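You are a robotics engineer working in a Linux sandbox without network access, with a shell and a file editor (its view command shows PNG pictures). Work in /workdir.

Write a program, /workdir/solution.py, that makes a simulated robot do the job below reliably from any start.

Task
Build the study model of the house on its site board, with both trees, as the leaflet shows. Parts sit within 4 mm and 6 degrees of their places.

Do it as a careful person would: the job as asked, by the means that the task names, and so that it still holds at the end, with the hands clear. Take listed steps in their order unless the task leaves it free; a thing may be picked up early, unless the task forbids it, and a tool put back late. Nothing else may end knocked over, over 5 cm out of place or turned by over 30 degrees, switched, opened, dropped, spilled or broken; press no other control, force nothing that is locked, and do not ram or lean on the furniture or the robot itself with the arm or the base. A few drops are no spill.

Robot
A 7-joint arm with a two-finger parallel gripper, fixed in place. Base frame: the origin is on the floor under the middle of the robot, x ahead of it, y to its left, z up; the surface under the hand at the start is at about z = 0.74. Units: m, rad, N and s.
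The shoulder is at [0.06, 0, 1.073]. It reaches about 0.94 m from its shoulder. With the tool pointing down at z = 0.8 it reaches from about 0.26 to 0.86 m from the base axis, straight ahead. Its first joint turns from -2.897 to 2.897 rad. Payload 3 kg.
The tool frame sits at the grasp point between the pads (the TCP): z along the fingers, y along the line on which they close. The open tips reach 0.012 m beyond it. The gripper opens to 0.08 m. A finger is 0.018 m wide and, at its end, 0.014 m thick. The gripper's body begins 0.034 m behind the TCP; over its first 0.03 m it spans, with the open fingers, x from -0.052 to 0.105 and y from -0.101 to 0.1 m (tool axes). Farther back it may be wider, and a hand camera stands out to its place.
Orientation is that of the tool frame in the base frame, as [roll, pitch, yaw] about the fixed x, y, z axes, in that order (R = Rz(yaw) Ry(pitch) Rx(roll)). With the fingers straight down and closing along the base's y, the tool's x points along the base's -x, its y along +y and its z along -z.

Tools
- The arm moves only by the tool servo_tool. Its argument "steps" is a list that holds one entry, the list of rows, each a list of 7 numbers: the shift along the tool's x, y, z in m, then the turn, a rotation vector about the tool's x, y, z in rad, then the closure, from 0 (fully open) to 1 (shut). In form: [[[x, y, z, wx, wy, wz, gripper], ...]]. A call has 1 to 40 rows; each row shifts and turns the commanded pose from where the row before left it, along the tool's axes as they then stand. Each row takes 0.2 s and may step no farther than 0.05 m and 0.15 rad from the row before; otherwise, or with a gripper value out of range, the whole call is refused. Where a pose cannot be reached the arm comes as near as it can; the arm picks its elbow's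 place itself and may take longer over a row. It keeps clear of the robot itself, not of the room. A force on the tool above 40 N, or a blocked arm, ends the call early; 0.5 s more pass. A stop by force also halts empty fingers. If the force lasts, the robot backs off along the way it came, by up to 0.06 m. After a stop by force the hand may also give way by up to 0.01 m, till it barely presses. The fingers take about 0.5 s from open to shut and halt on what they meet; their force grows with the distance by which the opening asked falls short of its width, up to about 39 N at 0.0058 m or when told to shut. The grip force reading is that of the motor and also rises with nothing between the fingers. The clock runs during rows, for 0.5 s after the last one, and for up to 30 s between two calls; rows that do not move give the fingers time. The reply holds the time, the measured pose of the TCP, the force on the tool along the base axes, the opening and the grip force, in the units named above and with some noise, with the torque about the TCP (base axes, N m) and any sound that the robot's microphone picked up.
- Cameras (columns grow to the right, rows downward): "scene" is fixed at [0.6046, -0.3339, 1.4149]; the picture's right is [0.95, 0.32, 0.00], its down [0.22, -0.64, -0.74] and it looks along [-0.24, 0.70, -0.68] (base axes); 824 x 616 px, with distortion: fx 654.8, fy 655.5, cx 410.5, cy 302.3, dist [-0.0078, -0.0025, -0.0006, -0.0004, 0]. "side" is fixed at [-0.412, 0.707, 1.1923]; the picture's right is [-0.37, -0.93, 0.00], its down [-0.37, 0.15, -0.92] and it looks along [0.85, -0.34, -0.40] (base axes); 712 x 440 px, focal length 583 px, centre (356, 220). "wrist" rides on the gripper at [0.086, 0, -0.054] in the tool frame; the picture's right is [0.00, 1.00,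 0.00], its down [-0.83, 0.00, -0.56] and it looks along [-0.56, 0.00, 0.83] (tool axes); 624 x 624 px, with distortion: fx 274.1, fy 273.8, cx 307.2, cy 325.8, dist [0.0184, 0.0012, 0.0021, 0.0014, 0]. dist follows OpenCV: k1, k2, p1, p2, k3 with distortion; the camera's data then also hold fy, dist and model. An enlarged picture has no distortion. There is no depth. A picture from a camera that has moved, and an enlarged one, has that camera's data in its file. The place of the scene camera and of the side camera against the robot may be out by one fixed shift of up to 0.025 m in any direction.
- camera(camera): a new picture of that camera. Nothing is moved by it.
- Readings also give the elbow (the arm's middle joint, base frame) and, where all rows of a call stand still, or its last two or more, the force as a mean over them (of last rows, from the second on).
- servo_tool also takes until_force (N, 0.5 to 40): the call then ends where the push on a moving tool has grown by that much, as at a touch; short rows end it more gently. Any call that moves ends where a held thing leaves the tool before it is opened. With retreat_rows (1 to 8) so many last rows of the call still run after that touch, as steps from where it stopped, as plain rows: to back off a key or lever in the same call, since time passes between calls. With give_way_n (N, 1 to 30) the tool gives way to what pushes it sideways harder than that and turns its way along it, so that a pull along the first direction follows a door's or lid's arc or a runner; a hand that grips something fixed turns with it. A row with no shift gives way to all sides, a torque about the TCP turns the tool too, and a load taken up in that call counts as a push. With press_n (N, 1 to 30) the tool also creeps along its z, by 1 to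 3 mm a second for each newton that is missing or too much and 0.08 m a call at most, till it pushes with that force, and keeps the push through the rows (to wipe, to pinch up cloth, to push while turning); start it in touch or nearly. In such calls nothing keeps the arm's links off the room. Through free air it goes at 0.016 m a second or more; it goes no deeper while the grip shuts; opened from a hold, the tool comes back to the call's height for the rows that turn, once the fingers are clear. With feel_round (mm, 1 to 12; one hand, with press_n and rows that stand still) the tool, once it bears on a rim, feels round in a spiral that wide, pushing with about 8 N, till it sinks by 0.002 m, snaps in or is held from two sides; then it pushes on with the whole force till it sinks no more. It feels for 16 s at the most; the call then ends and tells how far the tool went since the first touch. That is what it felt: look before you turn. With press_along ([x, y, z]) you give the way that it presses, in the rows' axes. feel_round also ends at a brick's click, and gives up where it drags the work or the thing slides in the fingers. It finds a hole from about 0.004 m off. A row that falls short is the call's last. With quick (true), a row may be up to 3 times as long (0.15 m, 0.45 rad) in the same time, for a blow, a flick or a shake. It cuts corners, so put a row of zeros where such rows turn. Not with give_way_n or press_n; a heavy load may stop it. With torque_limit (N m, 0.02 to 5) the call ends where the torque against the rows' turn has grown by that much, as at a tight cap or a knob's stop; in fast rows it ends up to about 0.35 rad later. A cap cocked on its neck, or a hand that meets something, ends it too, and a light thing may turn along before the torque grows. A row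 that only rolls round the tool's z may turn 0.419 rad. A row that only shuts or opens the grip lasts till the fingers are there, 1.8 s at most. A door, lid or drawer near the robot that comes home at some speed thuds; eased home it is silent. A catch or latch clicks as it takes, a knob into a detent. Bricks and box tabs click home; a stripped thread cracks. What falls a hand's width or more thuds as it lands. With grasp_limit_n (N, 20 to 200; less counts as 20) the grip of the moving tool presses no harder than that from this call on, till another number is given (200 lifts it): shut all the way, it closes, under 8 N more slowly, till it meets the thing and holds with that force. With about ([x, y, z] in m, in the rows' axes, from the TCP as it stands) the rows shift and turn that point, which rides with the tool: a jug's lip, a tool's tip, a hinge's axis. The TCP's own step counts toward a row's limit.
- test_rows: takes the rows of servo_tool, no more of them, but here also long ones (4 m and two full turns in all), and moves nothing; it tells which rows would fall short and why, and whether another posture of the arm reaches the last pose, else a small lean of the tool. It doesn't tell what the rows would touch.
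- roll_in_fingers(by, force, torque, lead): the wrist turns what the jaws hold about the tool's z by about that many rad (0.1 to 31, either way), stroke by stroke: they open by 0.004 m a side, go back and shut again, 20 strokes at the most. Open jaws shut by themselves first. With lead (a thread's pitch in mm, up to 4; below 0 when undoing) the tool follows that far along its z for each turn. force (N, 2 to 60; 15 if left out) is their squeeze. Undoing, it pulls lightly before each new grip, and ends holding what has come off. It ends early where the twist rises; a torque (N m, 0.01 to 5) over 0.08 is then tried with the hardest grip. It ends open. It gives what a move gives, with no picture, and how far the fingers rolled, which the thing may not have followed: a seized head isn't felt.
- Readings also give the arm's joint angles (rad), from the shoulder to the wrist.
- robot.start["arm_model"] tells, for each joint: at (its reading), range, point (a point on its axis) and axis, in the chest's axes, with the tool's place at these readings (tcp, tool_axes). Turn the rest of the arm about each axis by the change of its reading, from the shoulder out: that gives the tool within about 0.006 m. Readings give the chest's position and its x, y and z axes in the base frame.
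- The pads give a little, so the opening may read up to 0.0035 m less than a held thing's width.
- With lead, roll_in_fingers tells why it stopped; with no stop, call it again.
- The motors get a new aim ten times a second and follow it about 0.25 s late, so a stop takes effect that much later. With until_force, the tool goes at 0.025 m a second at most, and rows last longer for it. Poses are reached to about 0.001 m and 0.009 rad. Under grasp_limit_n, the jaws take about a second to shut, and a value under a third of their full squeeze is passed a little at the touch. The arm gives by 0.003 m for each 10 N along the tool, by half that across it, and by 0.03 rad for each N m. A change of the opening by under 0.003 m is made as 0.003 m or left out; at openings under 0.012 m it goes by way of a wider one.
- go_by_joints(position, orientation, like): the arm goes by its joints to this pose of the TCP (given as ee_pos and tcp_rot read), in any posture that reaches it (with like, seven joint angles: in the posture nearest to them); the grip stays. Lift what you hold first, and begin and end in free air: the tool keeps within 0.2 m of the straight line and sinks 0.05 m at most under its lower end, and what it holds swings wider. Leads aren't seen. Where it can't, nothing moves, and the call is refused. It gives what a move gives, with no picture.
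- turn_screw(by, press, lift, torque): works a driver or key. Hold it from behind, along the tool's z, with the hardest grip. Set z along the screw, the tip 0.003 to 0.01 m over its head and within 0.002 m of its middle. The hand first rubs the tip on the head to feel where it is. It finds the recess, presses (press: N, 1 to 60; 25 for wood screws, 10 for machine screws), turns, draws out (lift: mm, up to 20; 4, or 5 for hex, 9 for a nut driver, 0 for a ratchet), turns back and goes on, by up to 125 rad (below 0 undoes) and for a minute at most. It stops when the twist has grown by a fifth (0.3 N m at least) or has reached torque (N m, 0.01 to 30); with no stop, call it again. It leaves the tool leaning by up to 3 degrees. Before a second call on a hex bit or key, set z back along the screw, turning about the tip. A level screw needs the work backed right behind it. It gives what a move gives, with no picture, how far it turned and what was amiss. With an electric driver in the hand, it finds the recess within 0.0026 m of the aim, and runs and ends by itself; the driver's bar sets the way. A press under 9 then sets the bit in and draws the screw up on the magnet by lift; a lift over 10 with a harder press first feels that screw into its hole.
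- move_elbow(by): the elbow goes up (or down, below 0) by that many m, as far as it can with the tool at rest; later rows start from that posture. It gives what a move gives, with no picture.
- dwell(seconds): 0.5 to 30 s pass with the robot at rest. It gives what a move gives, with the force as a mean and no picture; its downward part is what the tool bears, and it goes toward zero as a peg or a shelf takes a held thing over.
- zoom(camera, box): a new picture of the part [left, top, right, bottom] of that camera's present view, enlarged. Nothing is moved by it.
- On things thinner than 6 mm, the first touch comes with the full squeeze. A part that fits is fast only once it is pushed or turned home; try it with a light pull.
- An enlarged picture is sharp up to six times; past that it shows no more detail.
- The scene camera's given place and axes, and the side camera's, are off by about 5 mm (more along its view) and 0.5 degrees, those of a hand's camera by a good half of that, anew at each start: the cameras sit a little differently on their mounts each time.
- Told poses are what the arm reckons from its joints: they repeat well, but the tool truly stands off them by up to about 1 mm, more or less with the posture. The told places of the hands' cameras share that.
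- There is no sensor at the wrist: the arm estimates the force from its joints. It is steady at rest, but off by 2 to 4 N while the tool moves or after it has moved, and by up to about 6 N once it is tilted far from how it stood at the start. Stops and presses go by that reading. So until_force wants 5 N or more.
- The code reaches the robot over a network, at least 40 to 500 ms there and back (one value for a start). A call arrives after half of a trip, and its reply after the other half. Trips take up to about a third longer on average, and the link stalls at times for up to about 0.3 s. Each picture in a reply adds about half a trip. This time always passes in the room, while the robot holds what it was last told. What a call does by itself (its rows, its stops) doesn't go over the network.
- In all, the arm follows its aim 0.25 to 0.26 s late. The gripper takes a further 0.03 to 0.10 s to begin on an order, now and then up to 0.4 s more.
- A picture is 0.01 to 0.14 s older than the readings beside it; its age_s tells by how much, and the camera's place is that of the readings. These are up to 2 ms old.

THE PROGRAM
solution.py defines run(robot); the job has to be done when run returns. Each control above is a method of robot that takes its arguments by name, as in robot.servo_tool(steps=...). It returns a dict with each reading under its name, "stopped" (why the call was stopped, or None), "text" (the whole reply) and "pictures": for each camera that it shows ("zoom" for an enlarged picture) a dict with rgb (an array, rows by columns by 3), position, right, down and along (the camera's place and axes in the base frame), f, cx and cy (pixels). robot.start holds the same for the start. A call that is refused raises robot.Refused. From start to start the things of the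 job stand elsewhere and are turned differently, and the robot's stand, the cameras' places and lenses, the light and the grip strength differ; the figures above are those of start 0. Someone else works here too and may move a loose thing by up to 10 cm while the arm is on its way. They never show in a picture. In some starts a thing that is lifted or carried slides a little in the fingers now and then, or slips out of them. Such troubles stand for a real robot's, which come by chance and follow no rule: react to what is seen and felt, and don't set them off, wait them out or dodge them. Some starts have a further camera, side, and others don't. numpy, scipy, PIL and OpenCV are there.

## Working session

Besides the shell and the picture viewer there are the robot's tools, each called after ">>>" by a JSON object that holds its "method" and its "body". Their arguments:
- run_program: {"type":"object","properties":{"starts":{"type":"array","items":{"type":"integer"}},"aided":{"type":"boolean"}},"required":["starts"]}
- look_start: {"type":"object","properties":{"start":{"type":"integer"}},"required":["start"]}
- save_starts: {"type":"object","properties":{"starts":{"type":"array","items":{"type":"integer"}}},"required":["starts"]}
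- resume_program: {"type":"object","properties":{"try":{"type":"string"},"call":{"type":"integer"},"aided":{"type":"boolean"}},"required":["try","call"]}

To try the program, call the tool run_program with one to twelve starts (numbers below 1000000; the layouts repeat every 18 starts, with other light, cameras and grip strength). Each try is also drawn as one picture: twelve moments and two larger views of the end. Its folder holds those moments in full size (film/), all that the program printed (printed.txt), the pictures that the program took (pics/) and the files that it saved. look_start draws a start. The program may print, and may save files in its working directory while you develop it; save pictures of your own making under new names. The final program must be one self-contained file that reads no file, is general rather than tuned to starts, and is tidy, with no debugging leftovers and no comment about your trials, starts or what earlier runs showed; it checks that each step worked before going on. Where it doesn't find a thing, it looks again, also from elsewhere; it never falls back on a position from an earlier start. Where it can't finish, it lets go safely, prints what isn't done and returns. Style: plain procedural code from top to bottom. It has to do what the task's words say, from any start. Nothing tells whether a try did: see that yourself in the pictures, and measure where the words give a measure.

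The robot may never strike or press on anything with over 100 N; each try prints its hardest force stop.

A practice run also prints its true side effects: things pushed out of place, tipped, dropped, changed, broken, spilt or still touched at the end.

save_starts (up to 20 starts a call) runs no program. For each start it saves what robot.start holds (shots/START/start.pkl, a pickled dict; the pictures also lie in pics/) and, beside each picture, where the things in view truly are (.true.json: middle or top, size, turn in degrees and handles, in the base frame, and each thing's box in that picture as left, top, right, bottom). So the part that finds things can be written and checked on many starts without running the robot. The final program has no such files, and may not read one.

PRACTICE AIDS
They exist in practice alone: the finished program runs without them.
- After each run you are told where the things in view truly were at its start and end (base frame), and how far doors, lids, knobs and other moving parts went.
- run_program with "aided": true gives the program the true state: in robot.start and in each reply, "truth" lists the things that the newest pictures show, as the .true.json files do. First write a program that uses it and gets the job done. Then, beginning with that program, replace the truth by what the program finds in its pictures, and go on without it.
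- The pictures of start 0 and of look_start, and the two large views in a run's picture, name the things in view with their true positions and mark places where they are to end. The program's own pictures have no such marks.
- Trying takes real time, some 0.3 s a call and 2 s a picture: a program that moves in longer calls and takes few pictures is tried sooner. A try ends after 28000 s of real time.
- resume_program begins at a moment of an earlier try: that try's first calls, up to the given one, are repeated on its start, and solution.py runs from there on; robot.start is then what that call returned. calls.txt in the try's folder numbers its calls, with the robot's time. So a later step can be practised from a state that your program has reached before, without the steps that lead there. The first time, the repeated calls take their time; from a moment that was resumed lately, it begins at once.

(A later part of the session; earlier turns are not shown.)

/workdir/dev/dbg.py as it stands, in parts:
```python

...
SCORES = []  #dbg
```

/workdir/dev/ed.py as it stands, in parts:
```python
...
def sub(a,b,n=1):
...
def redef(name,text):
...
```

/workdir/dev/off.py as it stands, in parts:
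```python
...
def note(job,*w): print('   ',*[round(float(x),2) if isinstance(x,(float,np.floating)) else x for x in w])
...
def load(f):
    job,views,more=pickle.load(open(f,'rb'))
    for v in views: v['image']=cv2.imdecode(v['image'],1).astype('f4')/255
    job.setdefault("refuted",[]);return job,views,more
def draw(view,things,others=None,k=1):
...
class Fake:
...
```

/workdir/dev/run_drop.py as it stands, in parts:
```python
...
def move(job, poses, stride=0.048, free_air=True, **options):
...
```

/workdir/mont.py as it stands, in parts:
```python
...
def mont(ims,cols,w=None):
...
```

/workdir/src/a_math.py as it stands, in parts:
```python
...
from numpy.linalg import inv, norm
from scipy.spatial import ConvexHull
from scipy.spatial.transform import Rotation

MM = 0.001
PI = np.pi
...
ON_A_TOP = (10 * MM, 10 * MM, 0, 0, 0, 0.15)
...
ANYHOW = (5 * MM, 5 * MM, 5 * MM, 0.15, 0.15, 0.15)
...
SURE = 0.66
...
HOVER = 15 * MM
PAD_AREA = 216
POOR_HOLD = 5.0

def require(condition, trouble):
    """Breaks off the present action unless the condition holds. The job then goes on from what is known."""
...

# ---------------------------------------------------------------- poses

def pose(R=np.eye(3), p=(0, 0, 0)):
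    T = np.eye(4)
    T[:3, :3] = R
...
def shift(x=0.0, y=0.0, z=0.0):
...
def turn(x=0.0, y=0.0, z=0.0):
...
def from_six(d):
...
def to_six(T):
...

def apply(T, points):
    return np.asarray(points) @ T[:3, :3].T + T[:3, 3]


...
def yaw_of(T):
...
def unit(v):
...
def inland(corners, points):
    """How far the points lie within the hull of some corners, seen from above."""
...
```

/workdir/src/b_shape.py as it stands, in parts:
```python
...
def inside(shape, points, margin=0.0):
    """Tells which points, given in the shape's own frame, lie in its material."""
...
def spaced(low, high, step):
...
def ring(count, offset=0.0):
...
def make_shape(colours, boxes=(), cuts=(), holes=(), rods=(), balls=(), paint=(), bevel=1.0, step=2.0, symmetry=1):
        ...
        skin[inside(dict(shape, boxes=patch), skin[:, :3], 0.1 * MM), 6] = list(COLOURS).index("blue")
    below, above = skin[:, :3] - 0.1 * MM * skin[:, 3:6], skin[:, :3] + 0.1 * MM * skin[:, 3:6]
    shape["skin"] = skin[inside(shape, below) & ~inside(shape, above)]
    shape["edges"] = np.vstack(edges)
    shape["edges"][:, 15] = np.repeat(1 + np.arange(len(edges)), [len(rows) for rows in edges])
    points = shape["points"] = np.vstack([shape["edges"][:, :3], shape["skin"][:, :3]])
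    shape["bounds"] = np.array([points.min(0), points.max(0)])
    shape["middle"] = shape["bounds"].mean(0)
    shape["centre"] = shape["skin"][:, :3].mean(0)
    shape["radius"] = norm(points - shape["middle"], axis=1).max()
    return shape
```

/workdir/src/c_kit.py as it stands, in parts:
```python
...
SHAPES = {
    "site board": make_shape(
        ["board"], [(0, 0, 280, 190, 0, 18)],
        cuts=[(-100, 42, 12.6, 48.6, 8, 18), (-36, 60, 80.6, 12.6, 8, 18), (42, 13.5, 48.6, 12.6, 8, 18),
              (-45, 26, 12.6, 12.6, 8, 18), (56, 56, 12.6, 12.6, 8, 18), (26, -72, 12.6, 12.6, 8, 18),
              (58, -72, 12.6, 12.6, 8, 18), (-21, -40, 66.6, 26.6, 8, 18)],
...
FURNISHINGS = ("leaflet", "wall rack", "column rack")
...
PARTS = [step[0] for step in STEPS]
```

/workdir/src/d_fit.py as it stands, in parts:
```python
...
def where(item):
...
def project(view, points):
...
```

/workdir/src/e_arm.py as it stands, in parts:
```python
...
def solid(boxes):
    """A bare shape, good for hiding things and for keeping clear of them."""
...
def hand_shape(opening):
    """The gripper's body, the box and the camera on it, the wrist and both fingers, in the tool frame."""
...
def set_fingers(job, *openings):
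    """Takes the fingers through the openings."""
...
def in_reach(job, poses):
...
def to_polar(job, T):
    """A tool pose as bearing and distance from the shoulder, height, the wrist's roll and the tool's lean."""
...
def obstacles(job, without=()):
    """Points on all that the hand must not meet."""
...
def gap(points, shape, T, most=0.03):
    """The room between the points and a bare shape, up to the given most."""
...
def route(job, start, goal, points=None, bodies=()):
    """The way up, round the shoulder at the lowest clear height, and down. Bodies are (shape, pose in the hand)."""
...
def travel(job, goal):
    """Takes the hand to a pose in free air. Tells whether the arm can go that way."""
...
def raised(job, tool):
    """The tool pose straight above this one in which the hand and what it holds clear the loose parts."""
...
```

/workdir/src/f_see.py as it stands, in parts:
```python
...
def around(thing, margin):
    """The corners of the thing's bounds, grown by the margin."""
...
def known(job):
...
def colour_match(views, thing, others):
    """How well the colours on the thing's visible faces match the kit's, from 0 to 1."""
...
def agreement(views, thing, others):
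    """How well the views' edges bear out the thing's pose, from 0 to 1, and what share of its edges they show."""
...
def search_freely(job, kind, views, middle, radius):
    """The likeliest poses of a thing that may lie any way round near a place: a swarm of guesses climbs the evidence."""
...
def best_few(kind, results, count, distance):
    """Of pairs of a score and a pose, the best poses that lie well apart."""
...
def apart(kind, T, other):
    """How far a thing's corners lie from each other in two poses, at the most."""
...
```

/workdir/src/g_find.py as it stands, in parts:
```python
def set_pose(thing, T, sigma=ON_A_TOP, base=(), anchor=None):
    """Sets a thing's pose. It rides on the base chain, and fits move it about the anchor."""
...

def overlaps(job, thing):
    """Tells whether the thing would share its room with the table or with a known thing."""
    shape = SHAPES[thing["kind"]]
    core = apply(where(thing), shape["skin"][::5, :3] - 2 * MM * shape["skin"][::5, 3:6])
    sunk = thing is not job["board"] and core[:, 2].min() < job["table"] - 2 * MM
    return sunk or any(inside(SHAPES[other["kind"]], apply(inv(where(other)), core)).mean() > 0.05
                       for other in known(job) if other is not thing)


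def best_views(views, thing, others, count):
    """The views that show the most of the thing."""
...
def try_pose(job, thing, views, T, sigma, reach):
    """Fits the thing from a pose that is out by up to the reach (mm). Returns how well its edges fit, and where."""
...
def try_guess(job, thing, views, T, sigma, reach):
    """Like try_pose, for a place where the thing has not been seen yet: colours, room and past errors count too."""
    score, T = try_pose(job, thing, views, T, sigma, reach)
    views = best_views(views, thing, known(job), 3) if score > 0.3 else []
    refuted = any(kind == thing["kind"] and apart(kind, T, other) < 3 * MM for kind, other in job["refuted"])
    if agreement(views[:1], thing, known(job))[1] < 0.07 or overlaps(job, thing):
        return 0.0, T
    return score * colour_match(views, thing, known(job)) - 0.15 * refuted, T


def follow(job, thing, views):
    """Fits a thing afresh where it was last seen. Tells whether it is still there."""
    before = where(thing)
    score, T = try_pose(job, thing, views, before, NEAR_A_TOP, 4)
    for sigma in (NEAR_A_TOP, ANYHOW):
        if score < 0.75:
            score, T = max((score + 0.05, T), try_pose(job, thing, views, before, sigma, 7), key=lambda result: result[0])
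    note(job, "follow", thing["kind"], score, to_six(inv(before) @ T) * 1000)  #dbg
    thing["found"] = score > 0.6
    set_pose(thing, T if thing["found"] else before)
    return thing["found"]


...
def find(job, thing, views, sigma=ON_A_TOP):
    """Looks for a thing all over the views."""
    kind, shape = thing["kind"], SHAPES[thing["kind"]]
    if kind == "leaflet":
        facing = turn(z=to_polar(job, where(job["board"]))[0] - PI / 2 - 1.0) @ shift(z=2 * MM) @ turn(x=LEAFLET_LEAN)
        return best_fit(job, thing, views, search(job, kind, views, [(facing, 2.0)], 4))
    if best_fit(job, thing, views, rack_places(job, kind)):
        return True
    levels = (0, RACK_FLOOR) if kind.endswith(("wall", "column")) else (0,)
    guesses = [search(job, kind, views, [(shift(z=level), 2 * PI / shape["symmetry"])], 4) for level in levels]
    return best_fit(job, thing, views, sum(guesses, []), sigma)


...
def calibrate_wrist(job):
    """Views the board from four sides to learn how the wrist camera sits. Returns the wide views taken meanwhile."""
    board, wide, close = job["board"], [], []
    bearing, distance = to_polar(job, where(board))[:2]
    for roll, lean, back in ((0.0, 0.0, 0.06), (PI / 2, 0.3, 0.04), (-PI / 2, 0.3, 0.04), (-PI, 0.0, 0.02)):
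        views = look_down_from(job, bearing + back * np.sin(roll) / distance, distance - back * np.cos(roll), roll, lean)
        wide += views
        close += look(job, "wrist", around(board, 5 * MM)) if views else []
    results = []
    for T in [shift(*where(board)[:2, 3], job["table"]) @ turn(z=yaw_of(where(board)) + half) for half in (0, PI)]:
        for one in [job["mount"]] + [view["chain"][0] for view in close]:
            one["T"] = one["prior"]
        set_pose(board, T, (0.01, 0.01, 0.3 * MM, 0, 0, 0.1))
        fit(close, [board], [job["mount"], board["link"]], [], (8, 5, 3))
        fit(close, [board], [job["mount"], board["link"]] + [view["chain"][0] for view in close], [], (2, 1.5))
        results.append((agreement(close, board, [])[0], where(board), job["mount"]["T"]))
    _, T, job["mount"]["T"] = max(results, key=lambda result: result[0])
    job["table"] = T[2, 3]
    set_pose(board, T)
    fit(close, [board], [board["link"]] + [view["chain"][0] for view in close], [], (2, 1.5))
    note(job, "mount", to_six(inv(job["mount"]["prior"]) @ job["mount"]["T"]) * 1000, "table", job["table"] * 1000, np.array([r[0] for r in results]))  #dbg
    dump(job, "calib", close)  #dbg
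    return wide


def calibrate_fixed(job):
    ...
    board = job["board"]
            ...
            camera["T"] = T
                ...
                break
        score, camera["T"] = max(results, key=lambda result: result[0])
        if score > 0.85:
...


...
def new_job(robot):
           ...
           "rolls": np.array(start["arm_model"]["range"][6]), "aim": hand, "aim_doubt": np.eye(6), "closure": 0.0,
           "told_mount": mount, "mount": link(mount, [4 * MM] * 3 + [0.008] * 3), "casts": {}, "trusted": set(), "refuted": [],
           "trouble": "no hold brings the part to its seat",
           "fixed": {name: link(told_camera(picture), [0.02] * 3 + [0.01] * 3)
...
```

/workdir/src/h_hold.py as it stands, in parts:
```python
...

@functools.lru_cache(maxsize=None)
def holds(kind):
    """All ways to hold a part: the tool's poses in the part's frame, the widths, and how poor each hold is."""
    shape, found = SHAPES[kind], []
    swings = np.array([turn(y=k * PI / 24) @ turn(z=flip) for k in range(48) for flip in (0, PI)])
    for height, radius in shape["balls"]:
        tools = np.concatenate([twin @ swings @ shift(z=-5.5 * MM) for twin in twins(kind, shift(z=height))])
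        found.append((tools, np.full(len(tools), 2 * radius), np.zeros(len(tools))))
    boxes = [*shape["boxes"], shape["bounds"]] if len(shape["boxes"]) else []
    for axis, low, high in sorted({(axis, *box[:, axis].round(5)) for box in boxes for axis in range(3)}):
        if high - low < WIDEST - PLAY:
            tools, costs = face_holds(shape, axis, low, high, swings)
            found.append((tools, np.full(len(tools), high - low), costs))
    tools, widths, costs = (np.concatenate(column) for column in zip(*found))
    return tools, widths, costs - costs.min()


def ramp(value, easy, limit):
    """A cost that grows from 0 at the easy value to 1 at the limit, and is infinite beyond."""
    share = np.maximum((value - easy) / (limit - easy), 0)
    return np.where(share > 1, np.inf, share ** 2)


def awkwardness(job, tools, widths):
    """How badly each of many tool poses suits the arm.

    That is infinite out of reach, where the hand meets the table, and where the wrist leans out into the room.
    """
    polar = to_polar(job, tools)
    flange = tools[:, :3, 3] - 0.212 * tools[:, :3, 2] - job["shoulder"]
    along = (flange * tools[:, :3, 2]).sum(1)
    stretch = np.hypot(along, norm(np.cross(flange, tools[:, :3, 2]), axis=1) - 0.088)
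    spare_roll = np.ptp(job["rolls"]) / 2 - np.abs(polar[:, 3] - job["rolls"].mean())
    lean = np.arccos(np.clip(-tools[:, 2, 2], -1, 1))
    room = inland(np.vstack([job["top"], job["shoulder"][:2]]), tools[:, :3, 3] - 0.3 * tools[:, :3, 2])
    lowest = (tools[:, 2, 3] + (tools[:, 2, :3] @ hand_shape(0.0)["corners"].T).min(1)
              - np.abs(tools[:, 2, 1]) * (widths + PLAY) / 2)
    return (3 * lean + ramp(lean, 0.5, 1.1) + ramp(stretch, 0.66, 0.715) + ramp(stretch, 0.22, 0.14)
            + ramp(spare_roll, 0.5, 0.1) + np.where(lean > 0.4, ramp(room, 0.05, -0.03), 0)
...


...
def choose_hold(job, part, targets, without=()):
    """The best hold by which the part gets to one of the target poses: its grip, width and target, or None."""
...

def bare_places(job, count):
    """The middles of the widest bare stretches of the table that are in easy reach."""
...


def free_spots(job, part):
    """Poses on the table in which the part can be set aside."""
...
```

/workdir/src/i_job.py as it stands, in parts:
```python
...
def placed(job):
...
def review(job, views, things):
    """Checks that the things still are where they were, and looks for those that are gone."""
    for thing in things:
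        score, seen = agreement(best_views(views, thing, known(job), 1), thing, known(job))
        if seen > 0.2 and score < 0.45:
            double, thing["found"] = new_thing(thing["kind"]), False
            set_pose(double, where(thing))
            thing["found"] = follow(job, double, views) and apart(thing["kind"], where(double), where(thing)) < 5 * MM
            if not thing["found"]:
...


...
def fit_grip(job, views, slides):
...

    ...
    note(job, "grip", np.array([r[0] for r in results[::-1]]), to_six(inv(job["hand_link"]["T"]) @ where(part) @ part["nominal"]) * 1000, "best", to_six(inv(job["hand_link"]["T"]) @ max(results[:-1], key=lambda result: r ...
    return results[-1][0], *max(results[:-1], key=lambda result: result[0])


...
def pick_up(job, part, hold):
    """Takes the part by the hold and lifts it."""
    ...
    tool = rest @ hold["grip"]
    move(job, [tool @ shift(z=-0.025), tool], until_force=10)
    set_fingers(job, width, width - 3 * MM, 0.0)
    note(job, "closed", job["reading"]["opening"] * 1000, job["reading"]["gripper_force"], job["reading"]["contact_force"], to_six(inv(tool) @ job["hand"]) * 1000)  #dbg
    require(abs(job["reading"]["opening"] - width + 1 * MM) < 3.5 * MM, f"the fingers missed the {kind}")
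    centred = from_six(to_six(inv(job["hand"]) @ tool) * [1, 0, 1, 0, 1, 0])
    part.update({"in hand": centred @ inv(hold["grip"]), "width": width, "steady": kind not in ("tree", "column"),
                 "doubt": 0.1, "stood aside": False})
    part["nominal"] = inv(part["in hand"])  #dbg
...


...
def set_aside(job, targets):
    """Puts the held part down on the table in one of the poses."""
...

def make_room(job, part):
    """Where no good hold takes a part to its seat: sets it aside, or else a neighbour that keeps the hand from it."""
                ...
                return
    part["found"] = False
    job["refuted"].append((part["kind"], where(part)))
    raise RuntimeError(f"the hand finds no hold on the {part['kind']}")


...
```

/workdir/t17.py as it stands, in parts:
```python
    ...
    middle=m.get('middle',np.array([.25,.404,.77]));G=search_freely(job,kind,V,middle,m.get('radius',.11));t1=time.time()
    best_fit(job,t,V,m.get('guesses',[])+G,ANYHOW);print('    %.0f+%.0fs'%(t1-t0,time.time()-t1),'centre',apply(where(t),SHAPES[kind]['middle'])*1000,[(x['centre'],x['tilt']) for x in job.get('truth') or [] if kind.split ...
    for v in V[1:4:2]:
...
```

View /tmp/o.png

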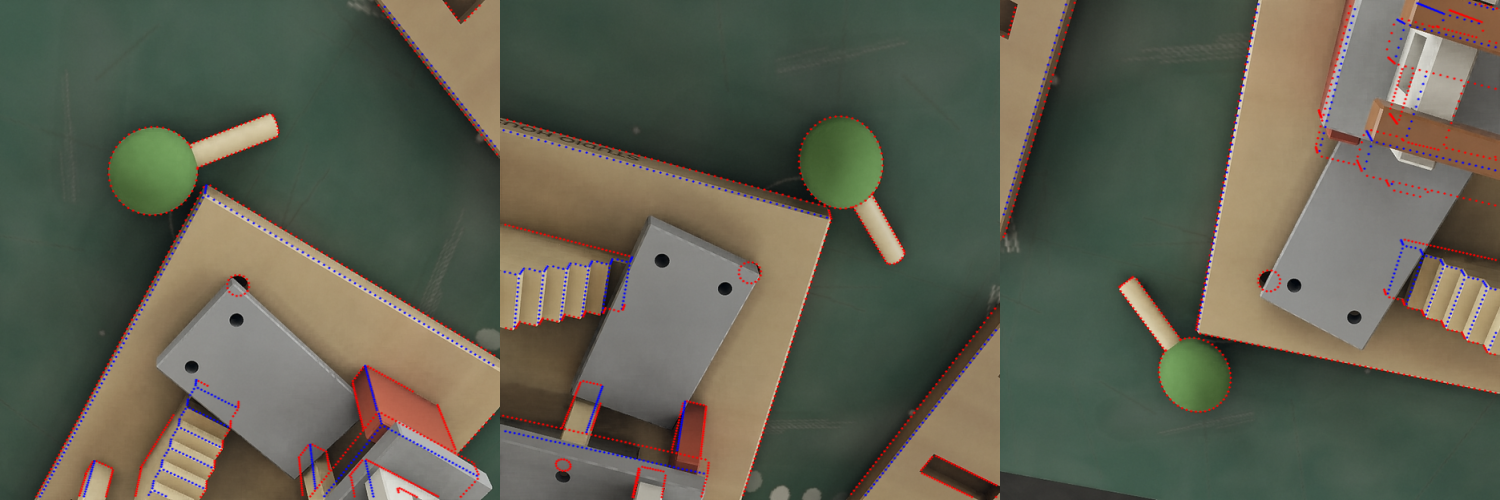

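```bash
cd /workdir; cp -r src src_bak6; ./lg 036_start53 | grep -E "fit (wall rack|column rack|window|red|blue|notched)" | head -12 | cut -c1-150; grep -h "fit wall rack" runs/03[26]*/log.txt | tr -s ' ' | cut -c1-150; cat t9.py; cat dev/x_common.py; cat callof
```

```text
#17 fit wall rack [0.45, 0.44, 0.44] [0.34 0.32 0.3 ] [563.45 -324.7 740.02] up [-0. 0. 1.]
#17 fit column rack [0.66, 0.65, 0.59] [0.81 0.81 0.62] [548.81 -354.96 740.02] up [-0. 0. 1.]
#17 fit blue wall [0.47, 0.37, 0.35] [0.86 0.86 0.66] [459.74 163.72 746.02] up [0. 0. 1.]
#17 fit red wall [0.51, 0.36, 0.27] [0.87 0.87 0.69] [539.13 238.74 746.02] up [-0. 0. 1.]
#17 fit window wall [0.44, 0.32, 0.31] [0.87 0.87 0.67] [603.58 188.57 746.02] up [-0. 0. 1.]
#17 fit notched wall [0.46, 0.41, 0.35] [0.87 0.87 0.86] [529.03 155.2 746.02] up [0. -0. 1.]
#17 fit notched wall [0.46, 0.41, 0.35] [0.86 0.66 0.65] [469.8 247.05 746.02] up [-0. 0. 1.]
#17 fit wall rack [] [0.72 0.71 0.71] [534.21 196.82 740.02] up [0. 0. 1.]
#29 fit blue wall [0.59, 0.58, 0.57] [0.98 0.98 0.98] [553.29 -135.68 782.05] up [1. 0. 0.]
#62 fit red wall [0.7, 0.67, 0.67] [0.89 0.89 0.89] [671.12 -76.59 759.56] up [0.63 -0.77 0. ]
#64 fit notched wall [] [0.06 0. 0. ] [538.02 238.82 746.02] up [0. 0. 1.]
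#64 fit notched wall [0.5, 0.42, 0.41] [0. 0. 0.] [685.41 20.13 740.02] up [0. 0. 1.]
 56 39.0 #17 fit wall rack [0.45, 0.45, 0.45] [0. 0. 0.] [591.58 350.2 739.99] up [-0. -0. 1.]
 149 39.0 #17 fit wall rack [] [0.85 0.85 0.85] [183.28 679.46 739.99] up [-0. 0. 1.]
 56 37.2 #17 fit wall rack [0.51, 0.46, 0.45] [0.75 0.75 0.6 ] [349.1 633.43 740.02] up [-0. -0. 1.]
 125 37.2 #17 fit wall rack [] [0.93 0.78] [349.08 633.33 740.02] up [-0. -0. 1.]
 51 38.6 #17 fit wall rack [0.49, 0.49, 0.45] [0.76 0.75 0.66] [ 49.4 774.74 740.01] up [0. 0. 1.]
 131 38.6 #17 fit wall rack [] [0.91 0.75] [ 49.41 774.73 740.01] up [0. 0. 1.]
 41 36.2 #17 fit wall rack [0.57, 0.53, 0.48] [0.79 0.79 0.69] [539.87 272.2 739.97] up [-0. 0. 1.]
 113 36.2 #17 fit wall rack [] [0.96 0.83] [539.9 272.31 739.97] up [-0. 0. 1.]
 60 52.5 #17 fit wall rack [0.57, 0.52, 0.47] [0.67 0.59 0.59] [325.84 615.53 740. ] up [-0. 0. 1.]
 140 52.5 #17 fit wall rack [] [0.85 0.85 0.85] [325.42 615.63 740. ] up [-0. 0. 1.]
 45 37.0 #17 fit wall rack [0.55, 0.52, 0.48] [0.72 0.72 0.63] [337.96 711.16 740.03] up [0. 0. 1.]
 129 37.0 #17 fit wall rack [] [0.91 0.74] [337.98 711.16 740.03] up [0. 0. 1.]
 73 41.6 #17 fit wall rack [0.52, 0.5, 0.48] [0.66 0.66 0.55] [182.82 713.27 740.04] up [-0. 0. 1.]
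 169 41.6 #17 fit wall rack [] [0.92 0.73] [182.75 713.33 740.04] up [-0. 0. 1.]
 61 38.5 #17 fit wall rack [0.57, 0.51, 0.47] [0.72 0.72 0.64] [248.78 554.36 740. ] up [-0. -0. 1.]
 164 38.5 #17 fit wall rack [] [0.89 0.77] [249.14 554.13 740. ] up [-0. -0. 1.]
 62 41.6 #17 fit wall rack [0.57, 0.55, 0.47] [0.76 0.76 0.65] [367.05 568.77 740.03] up [-0. 0. 1.]
 166 41.6 #17 fit wall rack [] [0.93 0.76] [367.16 568.84 740.03] up [-0. 0. 1.]
 75 40.2 #17 fit wall rack [0.51, 0.48, 0.48] [0.78 0.78 0.72] [215.55 644.95 740.03] up [-0. 0. 1.]
 166 40.2 #17 fit wall rack [] [0.93 0.8 ] [215.49 644.92 740.03] up [-0. 0. 1.]
 79 48.0 #17 fit wall rack [0.56, 0.52, 0.48] [0.74 0.64 0.64] [237.66 617.58 740.02] up [0. 0. 1.]
 168 48.0 #17 fit wall rack [] [0.88 0.88 0.88] [237.63 617.56 740.02] up [0. 0. 1.]
 79 45.9 #17 fit wall rack [0.49, 0.47, 0.46] [0.66 0.58 0.58] [112.43 780.02 739.99] up [-0. 0. 1.]
 172 45.9 #17 fit wall rack [] [0.87 0.87 0.87] [112.42 779.96 739.99] up [-0. 0. 1.]
 54 39.1 #17 fit wall rack [0.47, 0.46, 0.45] [0.7 0.7 0.59] [236.71 623.89 740.01] up [-0. 0. 1.]
 143 39.1 #17 fit wall rack [] [0.93 0.78] [236.64 623.92 740.01] up [-0. 0. 1.]
 58 36.3 #17 fit wall rack [0.45, 0.44, 0.44] [0.34 0.32 0.3 ] [ 563.45 -324.7 740.02] up [-0. 0. 1.]
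 197 36.3 #17 fit wall rack [] [0.72 0.71 0.71] [534.21 196.82 740.02] up [0. 0. 1.]
exec(open('dev/off.py').read())
def note(*a): pass
def main():
  for s in map(int,sys.argv[1:]):
    job,V,_=load(f'dev/lab{s}.pkl');ref=[(t['kind'],where(t)) for t in known(job)];t0=time.time()
    for v in V: v['cast']=colour_cast(v['image']);v['robot'][0]=(hand_shape(.08),)+v['robot'][0][1:]
    for t in job['things'][1:]: t['found']=False;t['chain']=[];t['score']=0
    o=[];job['top']=job['shoulder'][:2]+ring(16)[:,:2];find_top(job,V);o.append('top %.2f'%cv2.contourArea(job['top'].astype('f4')))
    for t in 2*job['things'][1:]:
        if t['score']<.8: t['found']=False;find(job,t,V)
    for t in job['things'][1:]:
        e=min([apart(t['kind'],where(t),T)*1000 for k,T in ref if k==t['kind']],default=-1) if t['found'] else 999
        if e>1.5 or t['score']<.8: o.append('%s e%.1f s%.2f'%(t['kind'],e,t['score']))
    print(s,'%.0fs'%(time.time()-t0),'; '.join(o))
if os.environ.get('PROF'):
    import cProfile,pstats;cProfile.run('main()','/tmp/p');pstats.Stats('/tmp/p').sort_stats('cumtime').print_stats(22)
else: main()

def restore(robot, f):
    job, _, m = pickle.load(open("/workdir/runs/" + f + ".pkl", "rb"))
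    job["robot"] = robot
    first = pickle.load(open("/workdir/shots/%s/start.pkl" % f.split("/")[0].split("start")[1], "rb"))
    now = dict(robot.start); robot.start["pictures"] = first["pictures"]
    now["stopped"] = None
    take_reading(job, now, False)
    job["aim"] = job["hand"].copy()
    return job, m
def state(job, seat):
    r = job["reading"]; R = job["hand"][:3, :3]
    return "left %.1f xy %s yaw %.2f pitch %.1f F %s T %s" % ((held_pose(job)[2, 3] - seat[2, 3]) * 1000, ((held_pose(job)[:3, 3] - seat[:3, 3]) @ R)[:2] * 1000, rotvec(held_pose(job) @ inv(seat))[2] * 55, (rotvec(held_pose(job) @ inv(seat)) @ R)[1] * 55, (np.array(r["contact_force"]) @ R).round(1), np.array(r["wrist_torque"]) @ R)
def closeups(job, name):
    views = []
    for x in (0.055, -0.055):
        pts = apply(held_pose(job), [x, 0, 0.004] + 0.02 * ring(8))
        views += fixed_views(job, pts)
    views += look(job, "wrist", apply(job["hand"], [0.055, 0, 0.01] + 0.022 * ring(8)))
    dump(job, name, views)
#!/bin/bash
grep -E "$2" runs/$1/log.txt | while read a t rest; do echo "$1 $(echo $rest | cut -c1-40) -> $(grep " $t s" runs/$1/calls.txt | tr '\n' ';')"; done
```

```bash
cd /workdir; cat dev/ed.py; python3 - <<'E'
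exec(open('/workdir/dev/ed.py').read())
sub('''def apply(T, points):''','''def about(point, T):
    return shift(*point) @ T @ shift(*-point)


def apply(T, points):''')
sub('''

# ---------------------------------------------------------------- poses
''','''

def best_of(results):
    """Of results that each begin with a score, the one with the highest."""
    return max(results, key=lambda result: result[0])


# ---------------------------------------------------------------- poses
''')
redef('overlaps','''def overlaps(job, thing, T, share=0.05):
    """Tells whether the thing, in this pose, would share that much of its room with the table or a known thing."""
    shape = SHAPES[thing["kind"]]
    core = apply(T, shape["skin"][::5, :3] - 2 * MM * shape["skin"][::5, 3:6])
    sunk = thing is not job["board"] and core[:, 2].min() < job["table"] - 2 * MM
    return sunk or any(inside(SHAPES[other["kind"]], apply(inv(where(other)), core)).mean() > share
                       for other in known(job) if other is not thing)
''')
sub('< 0.07 or overlaps(job, thing):','< 0.07 or overlaps(job, thing, T):')
sub('''            score, T = max((score + 0.05, T), try_pose(job, thing, views, before, sigma, 7), key=lambda result: result[0])''',
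'''            score, T = best_of([(score + 0.05, T), try_pose(job, thing, views, before, sigma, 7)])''')
redef('best_fit','''@functools.lru_cache(maxsize=None)
def lookalikes(kind):
    """The quarter and half turns after which a thing fills nearly the same room, yet does not look quite the same."""
    shape, chosen = SHAPES[kind], [np.eye(4)]
    for T in [about(shape["middle"], pose(R)) for R in Rotation.create_group("O").as_matrix()]:
        if (inside(shape, apply(T, shape["points"]), 6 * MM).mean() > 0.8
                and all(apart(kind, T, other) > 1 * MM for other in chosen)):
            chosen.append(T)
    return chosen[1:]


def best_fit(job, thing, views, guesses, sigma=ON_A_TOP):
    """Fits the thing from each guess, and leaves it in the pose that is borne out best. Tells whether that will do."""
    shape = SHAPES[thing["kind"]]
    before = where(thing) if thing["chain"] else None
    results = [(0.0, before)]
    for reach, T in itertools.product((4, max(7, shape["radius"] / MM / 4)), guesses):
        if best_of(results)[0] < 0.88:
            results.append(try_guess(job, thing, views, T, sigma, reach))
    score, T = best_of(results)
    for reach, flip in itertools.product((4, 7), lookalikes(thing["kind"])):
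        if score > 0.3 and (sigma == ANYHOW or flip[2, 2] > 0.9):
            results.append(try_guess(job, thing, views, T @ flip, sigma, reach))
    for jolt in np.random.normal(0, sigma, (24 * (sigma == ANYHOW), 6)):
        score, T = best_of(results)
        if 0.4 < score < 0.88:
            results.append(try_guess(job, thing, views, T @ about(shape["middle"], from_six(jolt)), sigma, 7))
    score, T = best_of(results)
    if guesses and score: note(job, "fit", thing["kind"], SCORES[:3], np.sort([r[0] for r in results])[::-1][:3], T[:3, 3] * 1000, "up", T[2, :3]); SCORES.clear()  #dbg
    thing.update(score=score, found=score > (0.55 if thing["kind"] in FURNISHINGS else SURE))
    if thing["found"] or before is not None:
        set_pose(thing, T if thing["found"] else before)
    else:
        thing["chain"] = []
    return thing["found"]
''')
sub('''_, T, job["mount"]["T"] = max(results, key=lambda result: result[0])''','''_, T, job["mount"]["T"] = best_of(results)''')
sub('''score, camera["T"] = max(results, key=lambda result: result[0])''','''score, camera["T"] = best_of(results)''')
sub('''    return results[-1][0], *max(results[:-1], key=lambda result: result[0])''','''    return results[-1][0], *best_of(results[:-1])''')
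E
cat > t29.py <<'E'
exec(open('dev/off.py').read())
print({k:len(lookalikes(k)) for k in SHAPES})
job,V,m=load(glob.glob('runs/036_start53/*_survey.pkl')[0]);j2,_,_=load('runs/036_start53/029_lost.pkl')
job['top']=j2['top']
for a,b in zip(job['things'][1:],j2['things'][1:]):
    if b['found']: set_pose(a,where(b));a['found']=True
t=job['things'][2];t['found']=False
find(job,t,V);print(np.degrees(yaw_of(where(t))))
T=where(j2['things'][2])
for X in (T,T@turn(z=PI)):
    s,X=try_pose(job,t,V,X,ON_A_TOP,4);print(s,X[:3,3]*1000,colour_match(best_views(V,t,known(job),3),t,known(job)),overlaps(job,t,X))
E
python3 t29.py; python3 t17.py 036_start49/172 036_start53/338
```

```text
import glob
def sub(a,b,n=1):
    hits=[f for f in sorted(glob.glob('/workdir/src/*.py')) if a in open(f).read()]
    assert hits,('missing',a)
    total=sum(open(f).read().count(a) for f in hits)
    assert n is None or total==n,('count',total,a)
    for f in hits:
        s=open(f).read();open(f,'w').write(s.replace(a,b))
def redef(name,text):
    import re
    for f in sorted(glob.glob('/workdir/src/*.py')):
        s=open(f).read();m=re.search(r'^def %s\(.*?(?=^\n\n(?:def |@|# -)|\Z)'%name,s,re.S|re.M)
        if m:
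            t=text.strip('\n')
            open(f,'w').write(s[:m.start()]+t+'\n'+s[m.end():] if t else s[:m.start()-2]+s[m.end():]);return
    raise KeyError(name)
{'site board': 3, 'leaflet': 3, 'wall rack': 7, 'column rack': 3, 'red wall': 1, 'blue wall': 1, 'window wall': 1, 'notched wall': 3, 'column': 1, 'staircase': 1, 'long slab': 3, 'terrace slab': 3, 'beam': 3, 'roof': 1, 'tree': 1}
    fit wall rack [] [0.63 0.63 0.63] [534.06 196.4  740.02] up [ 0. -0.  1.]
-96.93170030098219
0.6800210708826193 [534.05 196.4  740.02] 0.7535784843973921 False
0.8263192225865744 [534.06 196.4  740.02] 0.7629719291014467 False
runs/036_start49/172_lost.pkl
    fit staircase [0.36, 0.36, 0.35] [0.62 0.61 0.61] [468.11 629.76 782.61] up [ 0.78  0.48 -0.41]
    2+4s centre [427.34 442.24 852.7 ] [([0.431, 0.449, 0.792], 13)]
runs/036_start53/338_lost.pkl
    fit staircase [0.28, 0.28, 0.27] [0.64 0.61 0.61] [ 493.26 -146.21  759.03] up [-0.02 -0.03  1.  ]
    2+6s centre [493.17 -78.43 827.51] [([0.493, -0.138, 0.791], 90)]
```

```bash
cd /workdir; cat > t30.py <<'E'
exec(open('dev/off.py').read())
ims=[]
print([x.round(3) for x in lookalikes('staircase')])
for f,c,R in (('036_start53/338',[0.493,-0.138,0.791],lambda b:turn(z=yaw_of(b)+PI)@turn(*(PI*unit(np.array([-1,0,1.]))))),('036_start49/172',[0.431,0.449,0.792],lambda b:turn(z=yaw_of(b))@turn(y=.227))):
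    job,V,m=load(f'runs/{f}_lost.pkl');t=[t for t in job['things'] if t['kind']=='staircase'][0]
    T=shift(*c)@R(where(job['board']))@shift(*-SHAPES['staircase']['middle'])
    for reach in (4,7):
        s,X=try_pose(job,t,V,T,ANYHOW,reach);print(s,to_six(inv(T)@X)*1000,colour_match(best_views(V,t,known(job),3),t,known(job)),overlaps(job,t,X),[round(agreement([v],t,known(job))[0],2) for v in V])
    for v in V[1:4]:
        p=project(v,around(t,.01))[0];c=tuple((p.min(0)+p.max(0))/2);r=int(np.ptp(p,axis=0).max())
        ims+=[cv2.getRectSubPix(draw(v,[t],known(job)+[t],2),(2*r,2*r),(2*c[0],2*c[1]))]
for i,im in enumerate(ims): cv2.imwrite(f'/tmp/v{i}.png',im)
os.system('python3 mont.py /tmp/o.png 3 430 '+' '.join(f'/tmp/v{i}.png' for i in range(len(ims))))
E
python3 t30.py
```

```text
[array([[ 0.  ,  0.  , -1.  ,  0.04],
       [ 0.  , -1.  ,  0.  ,  0.  ],
       [-1.  ,  0.  ,  0.  ,  0.04],
       [ 0.  ,  0.  ,  0.  ,  1.  ]])]
0.9647899415846535 [  0.12  -0.27   1.28 -12.33  -4.69  -2.34] 1.0 False [0.95, 0.95, 0.98, 0.96, 0.96, 0.94]
0.9647989177664072 [  0.12  -0.27   1.28 -12.32  -4.68  -2.33] 1.0 False [0.95, 0.95, 0.98, 0.96, 0.96, 0.94]
0.5637264397922734 [  1.18   0.77  -0.31  21.12 -48.29   1.62] 1.0 False [0.59, 0.61, 0.57, 0.68, 0.5, 0.46]
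0.6262553585526806 [   5.65    4.82    1.7   108.78 -182.61   21.84] 1.0 False [0.68, 0.72, 0.61, 0.72, 0.52, 0.49]
```

View /tmp/o.png

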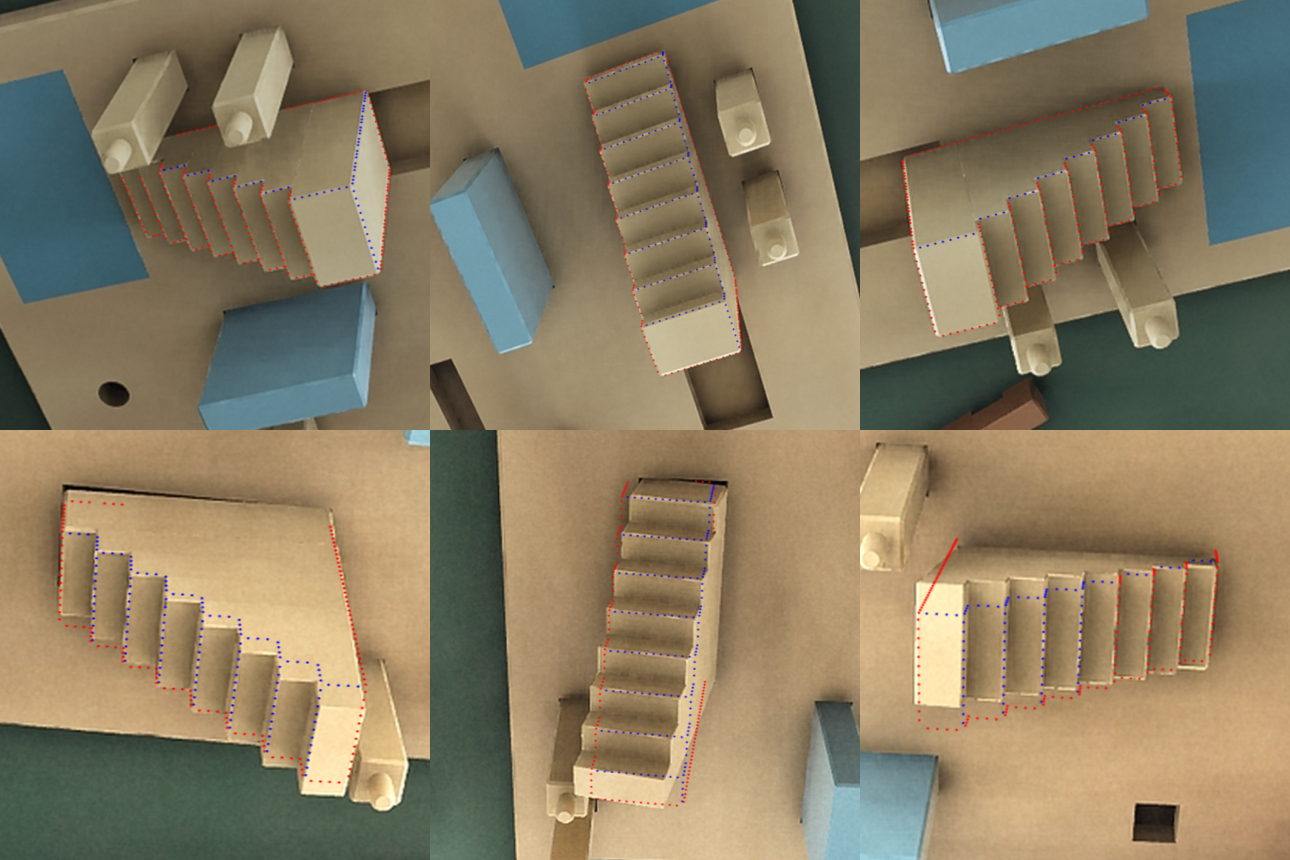

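```bash
cd /workdir; python3 - <<'E'
exec(open('/workdir/dev/ed.py').read())
sub('''    for jolt in np.random.normal(0, sigma, (24 * (sigma == ANYHOW), 6)):
        score, T = best_of(results)
        if 0.4 < score < 0.88:
            results.append(try_guess(job, thing, views, T @ about(shape["middle"], from_six(jolt)), sigma, 7))
''','''    while sigma == ANYHOW and 0.4 < best_of(results)[0] < 0.85 and len(results) < 250:
        for T, flip in itertools.product(best_few(kind, results, 5, 4 * MM), [np.eye(4)] * 2 + lookalikes(kind)):
            jolt = about(shape["middle"], from_six(np.random.normal(0, sigma)))
            results.append(try_guess(job, thing, views, T @ flip @ jolt, sigma, 7))
''')
sub('''    shape = SHAPES[thing["kind"]]
    before = where(thing) if thing["chain"] else None''','''    kind, shape = thing["kind"], SHAPES[thing["kind"]]
    before = where(thing) if thing["chain"] else None''')
sub('product((4, 7), lookalikes(thing["kind"]))','product((4, 7), lookalikes(kind))')
sub('(0.55 if thing["kind"] in FURNISHINGS else SURE)','(0.55 if kind in FURNISHINGS else SURE)')
sub('< 0.07 or overlaps(job, thing, T):','< 0.07 or overlaps(job, thing, T, 0.2):')
sub('def overlaps(job, thing, T, share=0.05):','def overlaps(job, thing, T, share):')
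E
for i in 1 2; do python3 t17.py 036_start49/172 036_start53/338 036_start53/106 & done; wait
```

```text
runs/036_start49/172_lost.pkl
    fit staircase [0.36, 0.36, 0.35] [0.94 0.62 0.61] [427.04 440.94 755.64] up [-0.05  0.22  0.97]
    2+5s centre [431.76 448.26 792.72] [([0.431, 0.449, 0.792], 13)]
runs/036_start53/338_lost.pkl
    fit staircase [0.28, 0.28, 0.27] [0.96 0.7  0.64] [ 491.38 -101.19  790.84] up [-1. -0.  0.]
    2+8s centre [ 493.28 -139.24  791.01] [([0.493, -0.138, 0.791], 90)]
runs/036_start53/106_lost.pkl
    fit window wall [0.65, 0.64, 0.63] [0.04 0.   0.  ] [589.45 -56.62 751.21] up [ 0.   -0.03  1.  ]
    2+2s centre [604.05 189.18 871.87] [([0.604, 0.19, 0.778], 0)]
runs/036_start49/172_lost.pkl
    fit staircase [0.36, 0.36, 0.35] [0.86 0.79 0.79] [426.84 441.29 755.99] up [-0.04  0.22  0.97]
    2+20s centre [431.76 448.25 793.13] [([0.431, 0.449, 0.792], 13)]
runs/036_start53/338_lost.pkl
    fit staircase [0.28, 0.28, 0.27] [0.96 0.96 0.71] [ 491.32 -101.22  790.88] up [-1. -0.  0.]
    2+7s centre [ 493.26 -139.27  791.06] [([0.493, -0.138, 0.791], 90)]
runs/036_start53/106_lost.pkl
    fit window wall [0.65, 0.64, 0.63] [0.04 0.   0.  ] [589.45 -56.62 751.21] up [ 0.   -0.03  1.  ]
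    2+2s centre [604.05 189.18 871.87] [([0.604, 0.19, 0.778], 0)]
```

```bash
cd /workdir; python3 - <<'E'
exec(open('/workdir/dev/ed.py').read())
sub('overlaps(job, thing, T, 0.2)','overlaps(job, thing, T, 0.3)')
E
cat > t31.py <<'E'
exec(open('dev/off.py').read())
def note(*a): pass
fs=sorted(glob.glob('runs/036_*/*lost.pkl'))[int(sys.argv[1])::2]
for f in fs:
    job,V,m=load(f);kind=m['kind'];t=[t for t in job['things'] if t['kind']==kind and not t['found']][0];t0=time.time()
    G=search_freely(job,kind,V,m['middle'],m['radius']);SURE=0.05
    best_fit(job,t,V,m['guesses']+G,ANYHOW);c=apply(where(t),SHAPES[kind]['middle'])
    e=[norm(x['centre']-c)*1000 for x in job.get('truth') or [] if kind.split()[0] in x['name']]
    print(f[9:-9],kind.replace(' ','_'),'r%.2f'%m['radius'],'%.2f'%t['score'],'err %.0f'%min(e,default=-1),c*1000,'%.0fs'%(time.time()-t0),flush=True)
E
for i in 0 1; do OMP_NUM_THREADS=1 nohup python3 t31.py $i > /tmp/loc$i.txt 2>&1 & done; ls runs/036_*/*lost.pkl | wc -l
```

```text
184
```

```bash
cd /workdir; python3 - <<'E'
exec(open('/workdir/dev/ed.py').read())
sub('from scipy.spatial import ConvexHull\n','from scipy.spatial import ConvexHull, KDTree\n')
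sub('''    shape["centre"] = shape["skin"][:, :3].mean(0)
''','''    grid = np.array(list(itertools.product(*(spaced(low, high, step) for low, high in shape["bounds"].T))))
    shape["centre"] = grid[inside(shape, grid)].mean(0)
''')
sub('''    That is infinite out of reach, where the hand meets the table, and where the wrist leans out into the room.
    """''','''    That is infinite out of reach, where the hand meets the table, and where the wrist leans out into the room.
    It is high where the hand has already been in vain.
    """''')
sub('''    return (3 * lean + ramp(lean, 0.5, 1.1)''','''    tried = sum(norm((tools - T) * [1, 1, 1, 40], axis=(1, 2)) < 0.5 for T in job["in vain"])
    return (3 * tried + 3 * lean + ramp(lean, 0.5, 1.1)''')
sub('''"refuted": [],
''','''"refuted": [], "in vain": [],
''')
sub('''def bare_places(job, count):''','''def choose_push(job, part):
    """The best stroke by which the shut fingertips push the part toward more room.

    Returns the tool's poses at its start, at the part's centre and at its end, or None.
    """
    shape, T, hand, strokes = SHAPES[part["kind"]], where(part), hand_shape(0.0), []
    own, centre, points = apply(T, shape["points"]), apply(T, shape["centre"]), obstacles(job, [part])
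    low, high = own[:, 2].min(), own[:, 2].max()
    beside = KDTree(points[points[:, 2] > low + 3 * MM])
    for way in STROKE * ring(24):
        if not any(overlaps(job, part, shift(*share * way) @ T, 0.05) for share in (0.25, 0.5, 0.75, 1)):
            room = np.minimum(beside.query(own + way)[0], 0.04).mean() + min(inland(job["top"], centre + way), 0.1)
            tools = np.array([shift(*centre[:2], height) @ turn(z=np.arctan2(way[1], way[0]) + k * PI / 2)
                              @ turn(y=PI + lean) @ shift(z=-12 * MM) for height, k, lean in
                              itertools.product(np.arange(low + 3 * MM, high, 3 * MM), range(4), (0, 0.4, -0.4))])
            costs = awkwardness(job, tools, 0.0) + (tools[:, 2, 3] - 3 * room) / 0.01
            strokes += [(cost, tool, way) for cost, tool in zip(costs, tools) if np.isfinite(cost)]
    for _, tool, way in sorted(strokes, key=lambda stroke: stroke[0]):
        start = tool
        while gap(own, hand, start) < 3 * MM:
            start = shift(*-way / 20) @ start
        end = shift(*way) @ start
        if (gap(own, hand, shift(z=2 * MM) @ tool) == 0
                and all(gap(points, hand, shift(*share * way) @ start) > 1.2 * MM for share in (0, 0.33, 0.67, 1))
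                and in_reach(job, route(job, job["aim"], start) + [end])):
            return start, tool, end
    return None


def bare_places(job, count):''')
sub('PAD_AREA = 216\n','STROKE = 45 * MM\nPAD_AREA = 216\n')
sub('''    """Checks that the things still are where they were, and looks for those that are gone."""
''','''    """Checks that the things still are where they were, and looks for those that are gone."""
    board, before = job["board"], where(job["board"])
    score, seen = agreement(best_views(views, board, known(job), 3), board, known(job))
    if seen > 0.1 and score < 0.8:
        set_pose(board, best_of([(score + 0.1, before), try_pose(job, board, views, before, ON_A_TOP, 7)])[1])
        note(job, "board review", score, to_six(inv(before) @ where(board)) * 1000)  #dbg
''')
sub('''    move(job, [tool @ shift(z=-0.025), tool], until_force=10)
''','''    part["found"] = False
    job["in vain"].append(tool)
    move(job, [tool @ shift(z=-0.025), tool], until_force=10)
''')
sub('''    centred = from_six(''','''    job["in vain"].pop()
    centred = from_six(''')
sub('''                 "doubt": 0.1, "stood aside": False})''','''                 "found": True, "doubt": 0.1, "stood aside": False})''')
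redef('make_room','''def nudge(job, part):
    """Pushes a part that offers no hold a little way along."""
    stroke = choose_push(job, part)
    part["found"] = False
    job["refuted"].append((part["kind"], where(part)))
    require(stroke, f"the hand finds no hold on the {part['kind']}")
    start, middle, end = stroke
    note(job, "NUDGE", part["kind"], start[:3, 3] * 1000, end[:3, 3] * 1000, to_polar(job, start))  #dbg
    job["in vain"].append(middle)
    set_fingers(job, 0.0)
    require(travel(job, raised(job, start @ shift(z=-0.035))), f"the {part['kind']} is out of reach")
    move(job, [start @ shift(z=-0.035), start, end], until_force=10)
    move(job, [shift(*(start - end)[:3, 3] / 4) @ end])


def make_room(job, part):
    """Where no good hold takes a part to its seat: sets it aside, or a neighbour that is in the way, or pushes it."""
    others = [thing for thing in known(job) if thing is not part and thing["kind"] in PARTS
              and not overlaps(job, thing, shift(z=8 * MM) @ where(thing), 0.01)]
    bounds = solid(SHAPES[part["kind"]]["bounds"])
    others.sort(key=lambda thing: gap(apply(where(thing), SHAPES[thing["kind"]]["points"]), bounds, where(part), 0.2))
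    groups = [group for count in range(4) for group in itertools.combinations(others[:5], count)]
    for group in sorted(groups, key=lambda group: sum(thing["step"] is not None for thing in group)):
        if group and not choose_hold(job, part, free_spots(job, part), group):
            continue
        for thing in group or [part]:
            spots = free_spots(job, thing)
            hold = choose_hold(job, thing, spots)
            if hold:
                note(job, "ASIDE", thing["kind"])  #dbg
                thing["step"] = None
                pick_up(job, thing, hold)
                set_aside(job, spots)
                return
    nudge(job, part)
''')
E
sed -i 's/job.setdefault("refuted",\[\]);/job.setdefault("refuted",[]);job.setdefault("in vain",[]);/' dev/off.py; sed -i 's/    job\["robot"\] = robot/    job["robot"] = robot; job.setdefault("in vain", [])/' dev/x_common.py
cat > t32.py <<'E'
exec(open('dev/off.py').read())
print({k:(s['centre']*1000).round(1).tolist() for k,s in SHAPES.items()})
for f in ('036_start48/222','036_start49/103','036_start49/284','036_start50/075','036_start52/236','036_start42/467'):
    job,V,m=load(f'runs/{f}_skip.pkl');job['robot']=Fake(0);kind=PARTS[m['number']]
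    t=[t for t in job['things'] if t['kind']==kind and not t['found']][0];t['found']=True;t0=time.time()
    s=choose_push(job,t);print(f,kind,apply(where(t),SHAPES[kind]['centre'])*1000,'axis',where(t)[:3,2],'%.1fs'%(time.time()-t0))
    if s: print('   ',s[0][:3,3]*1000,(s[2]-s[0])[:3,3]*1000,to_polar(job,s[0]))
    print('    free',[(x['kind'],x['step']) for x in placed(job) if not overlaps(job,x,shift(z=8*MM)@where(x),.01)])
E
python3 t32.py
```

```text
{'site board': [0.9, -0.1, 8.8], 'leaflet': [-0.0, 148.0, 1.5], 'wall rack': [0.0, 0.4, 7.7], 'column rack': [0.0, 0.5, 7.9], 'red wall': [-0.0, 0.0, 32.0], 'blue wall': [-0.0, 0.0, 32.0], 'window wall': [-0.0, 0.0, 30.5], 'notched wall': [-0.0, 0.0, 24.7], 'column': [0.0, 0.0, 32.8], 'staircase': [7.9, 0.0, 27.9], 'long slab': [0.4, -0.0, 5.8], 'terrace slab': [-0.0, 0.4, 6.0], 'beam': [0.0, 0.0, 8.3], 'roof': [-0.1, 0.0, 15.1], 'tree': [-0.0, 0.0, 54.7]}
036_start48/222 column [781.15 186.66 745.94] axis [0.81 0.58 0.01] 2.4s
    free [('blue wall', 0), ('red wall', 1), ('window wall', 2), ('column', 3)]
036_start49/103 column [261.23 520.17 746.26] axis [-0.82 -0.58 -0.  ] 2.6s
    free [('blue wall', 0), ('red wall', 1), ('window wall', 2)]
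036_start49/284 tree [676.62 379.95 756.34] axis [-0.61  0.76  0.22] 2.4s
    [653.45 410.74 774.07] [ 22.5  -38.97   0.  ] [ 0.61  0.72  0.77  0.08 -0.   -0.4 ]
    free [('red wall', 1), ('window wall', 2), ('column', 4), ('terrace slab', 9), ('tree', 15)]
036_start50/075 window wall [290.36 707.36 757.97] axis [ 0.47  0.79 -0.4 ] 3.4s
    [268.99 670.34 772.18] [22.5  38.97  0.  ] [ 1.27  0.7   0.77  0.22 -0.   -0.  ]
    free [('blue wall', 0), ('red wall', 1)]
036_start52/236 terrace slab [359.33 407.27 776.21] axis [-0.34  0.33  0.88] 31.9s
    [325.58 348.81 793.62] [22.5  38.97  0.  ] [ 0.92  0.44  0.79 -0.13 -0.   -0.  ]
    free [('column', 6), ('column', 5), ('long slab', 8)]
036_start42/467 tree [533.62 244.09 774.49] axis [-0.46 -0.87  0.21] 15.5s
    [508.29 212.15 777.32] [31.82 31.82  0.  ] [ 0.44  0.5   0.78 -1.91 -0.   -0.4 ]
    free [('staircase', 7), ('terrace slab', 9), ('roof', 14)]
```

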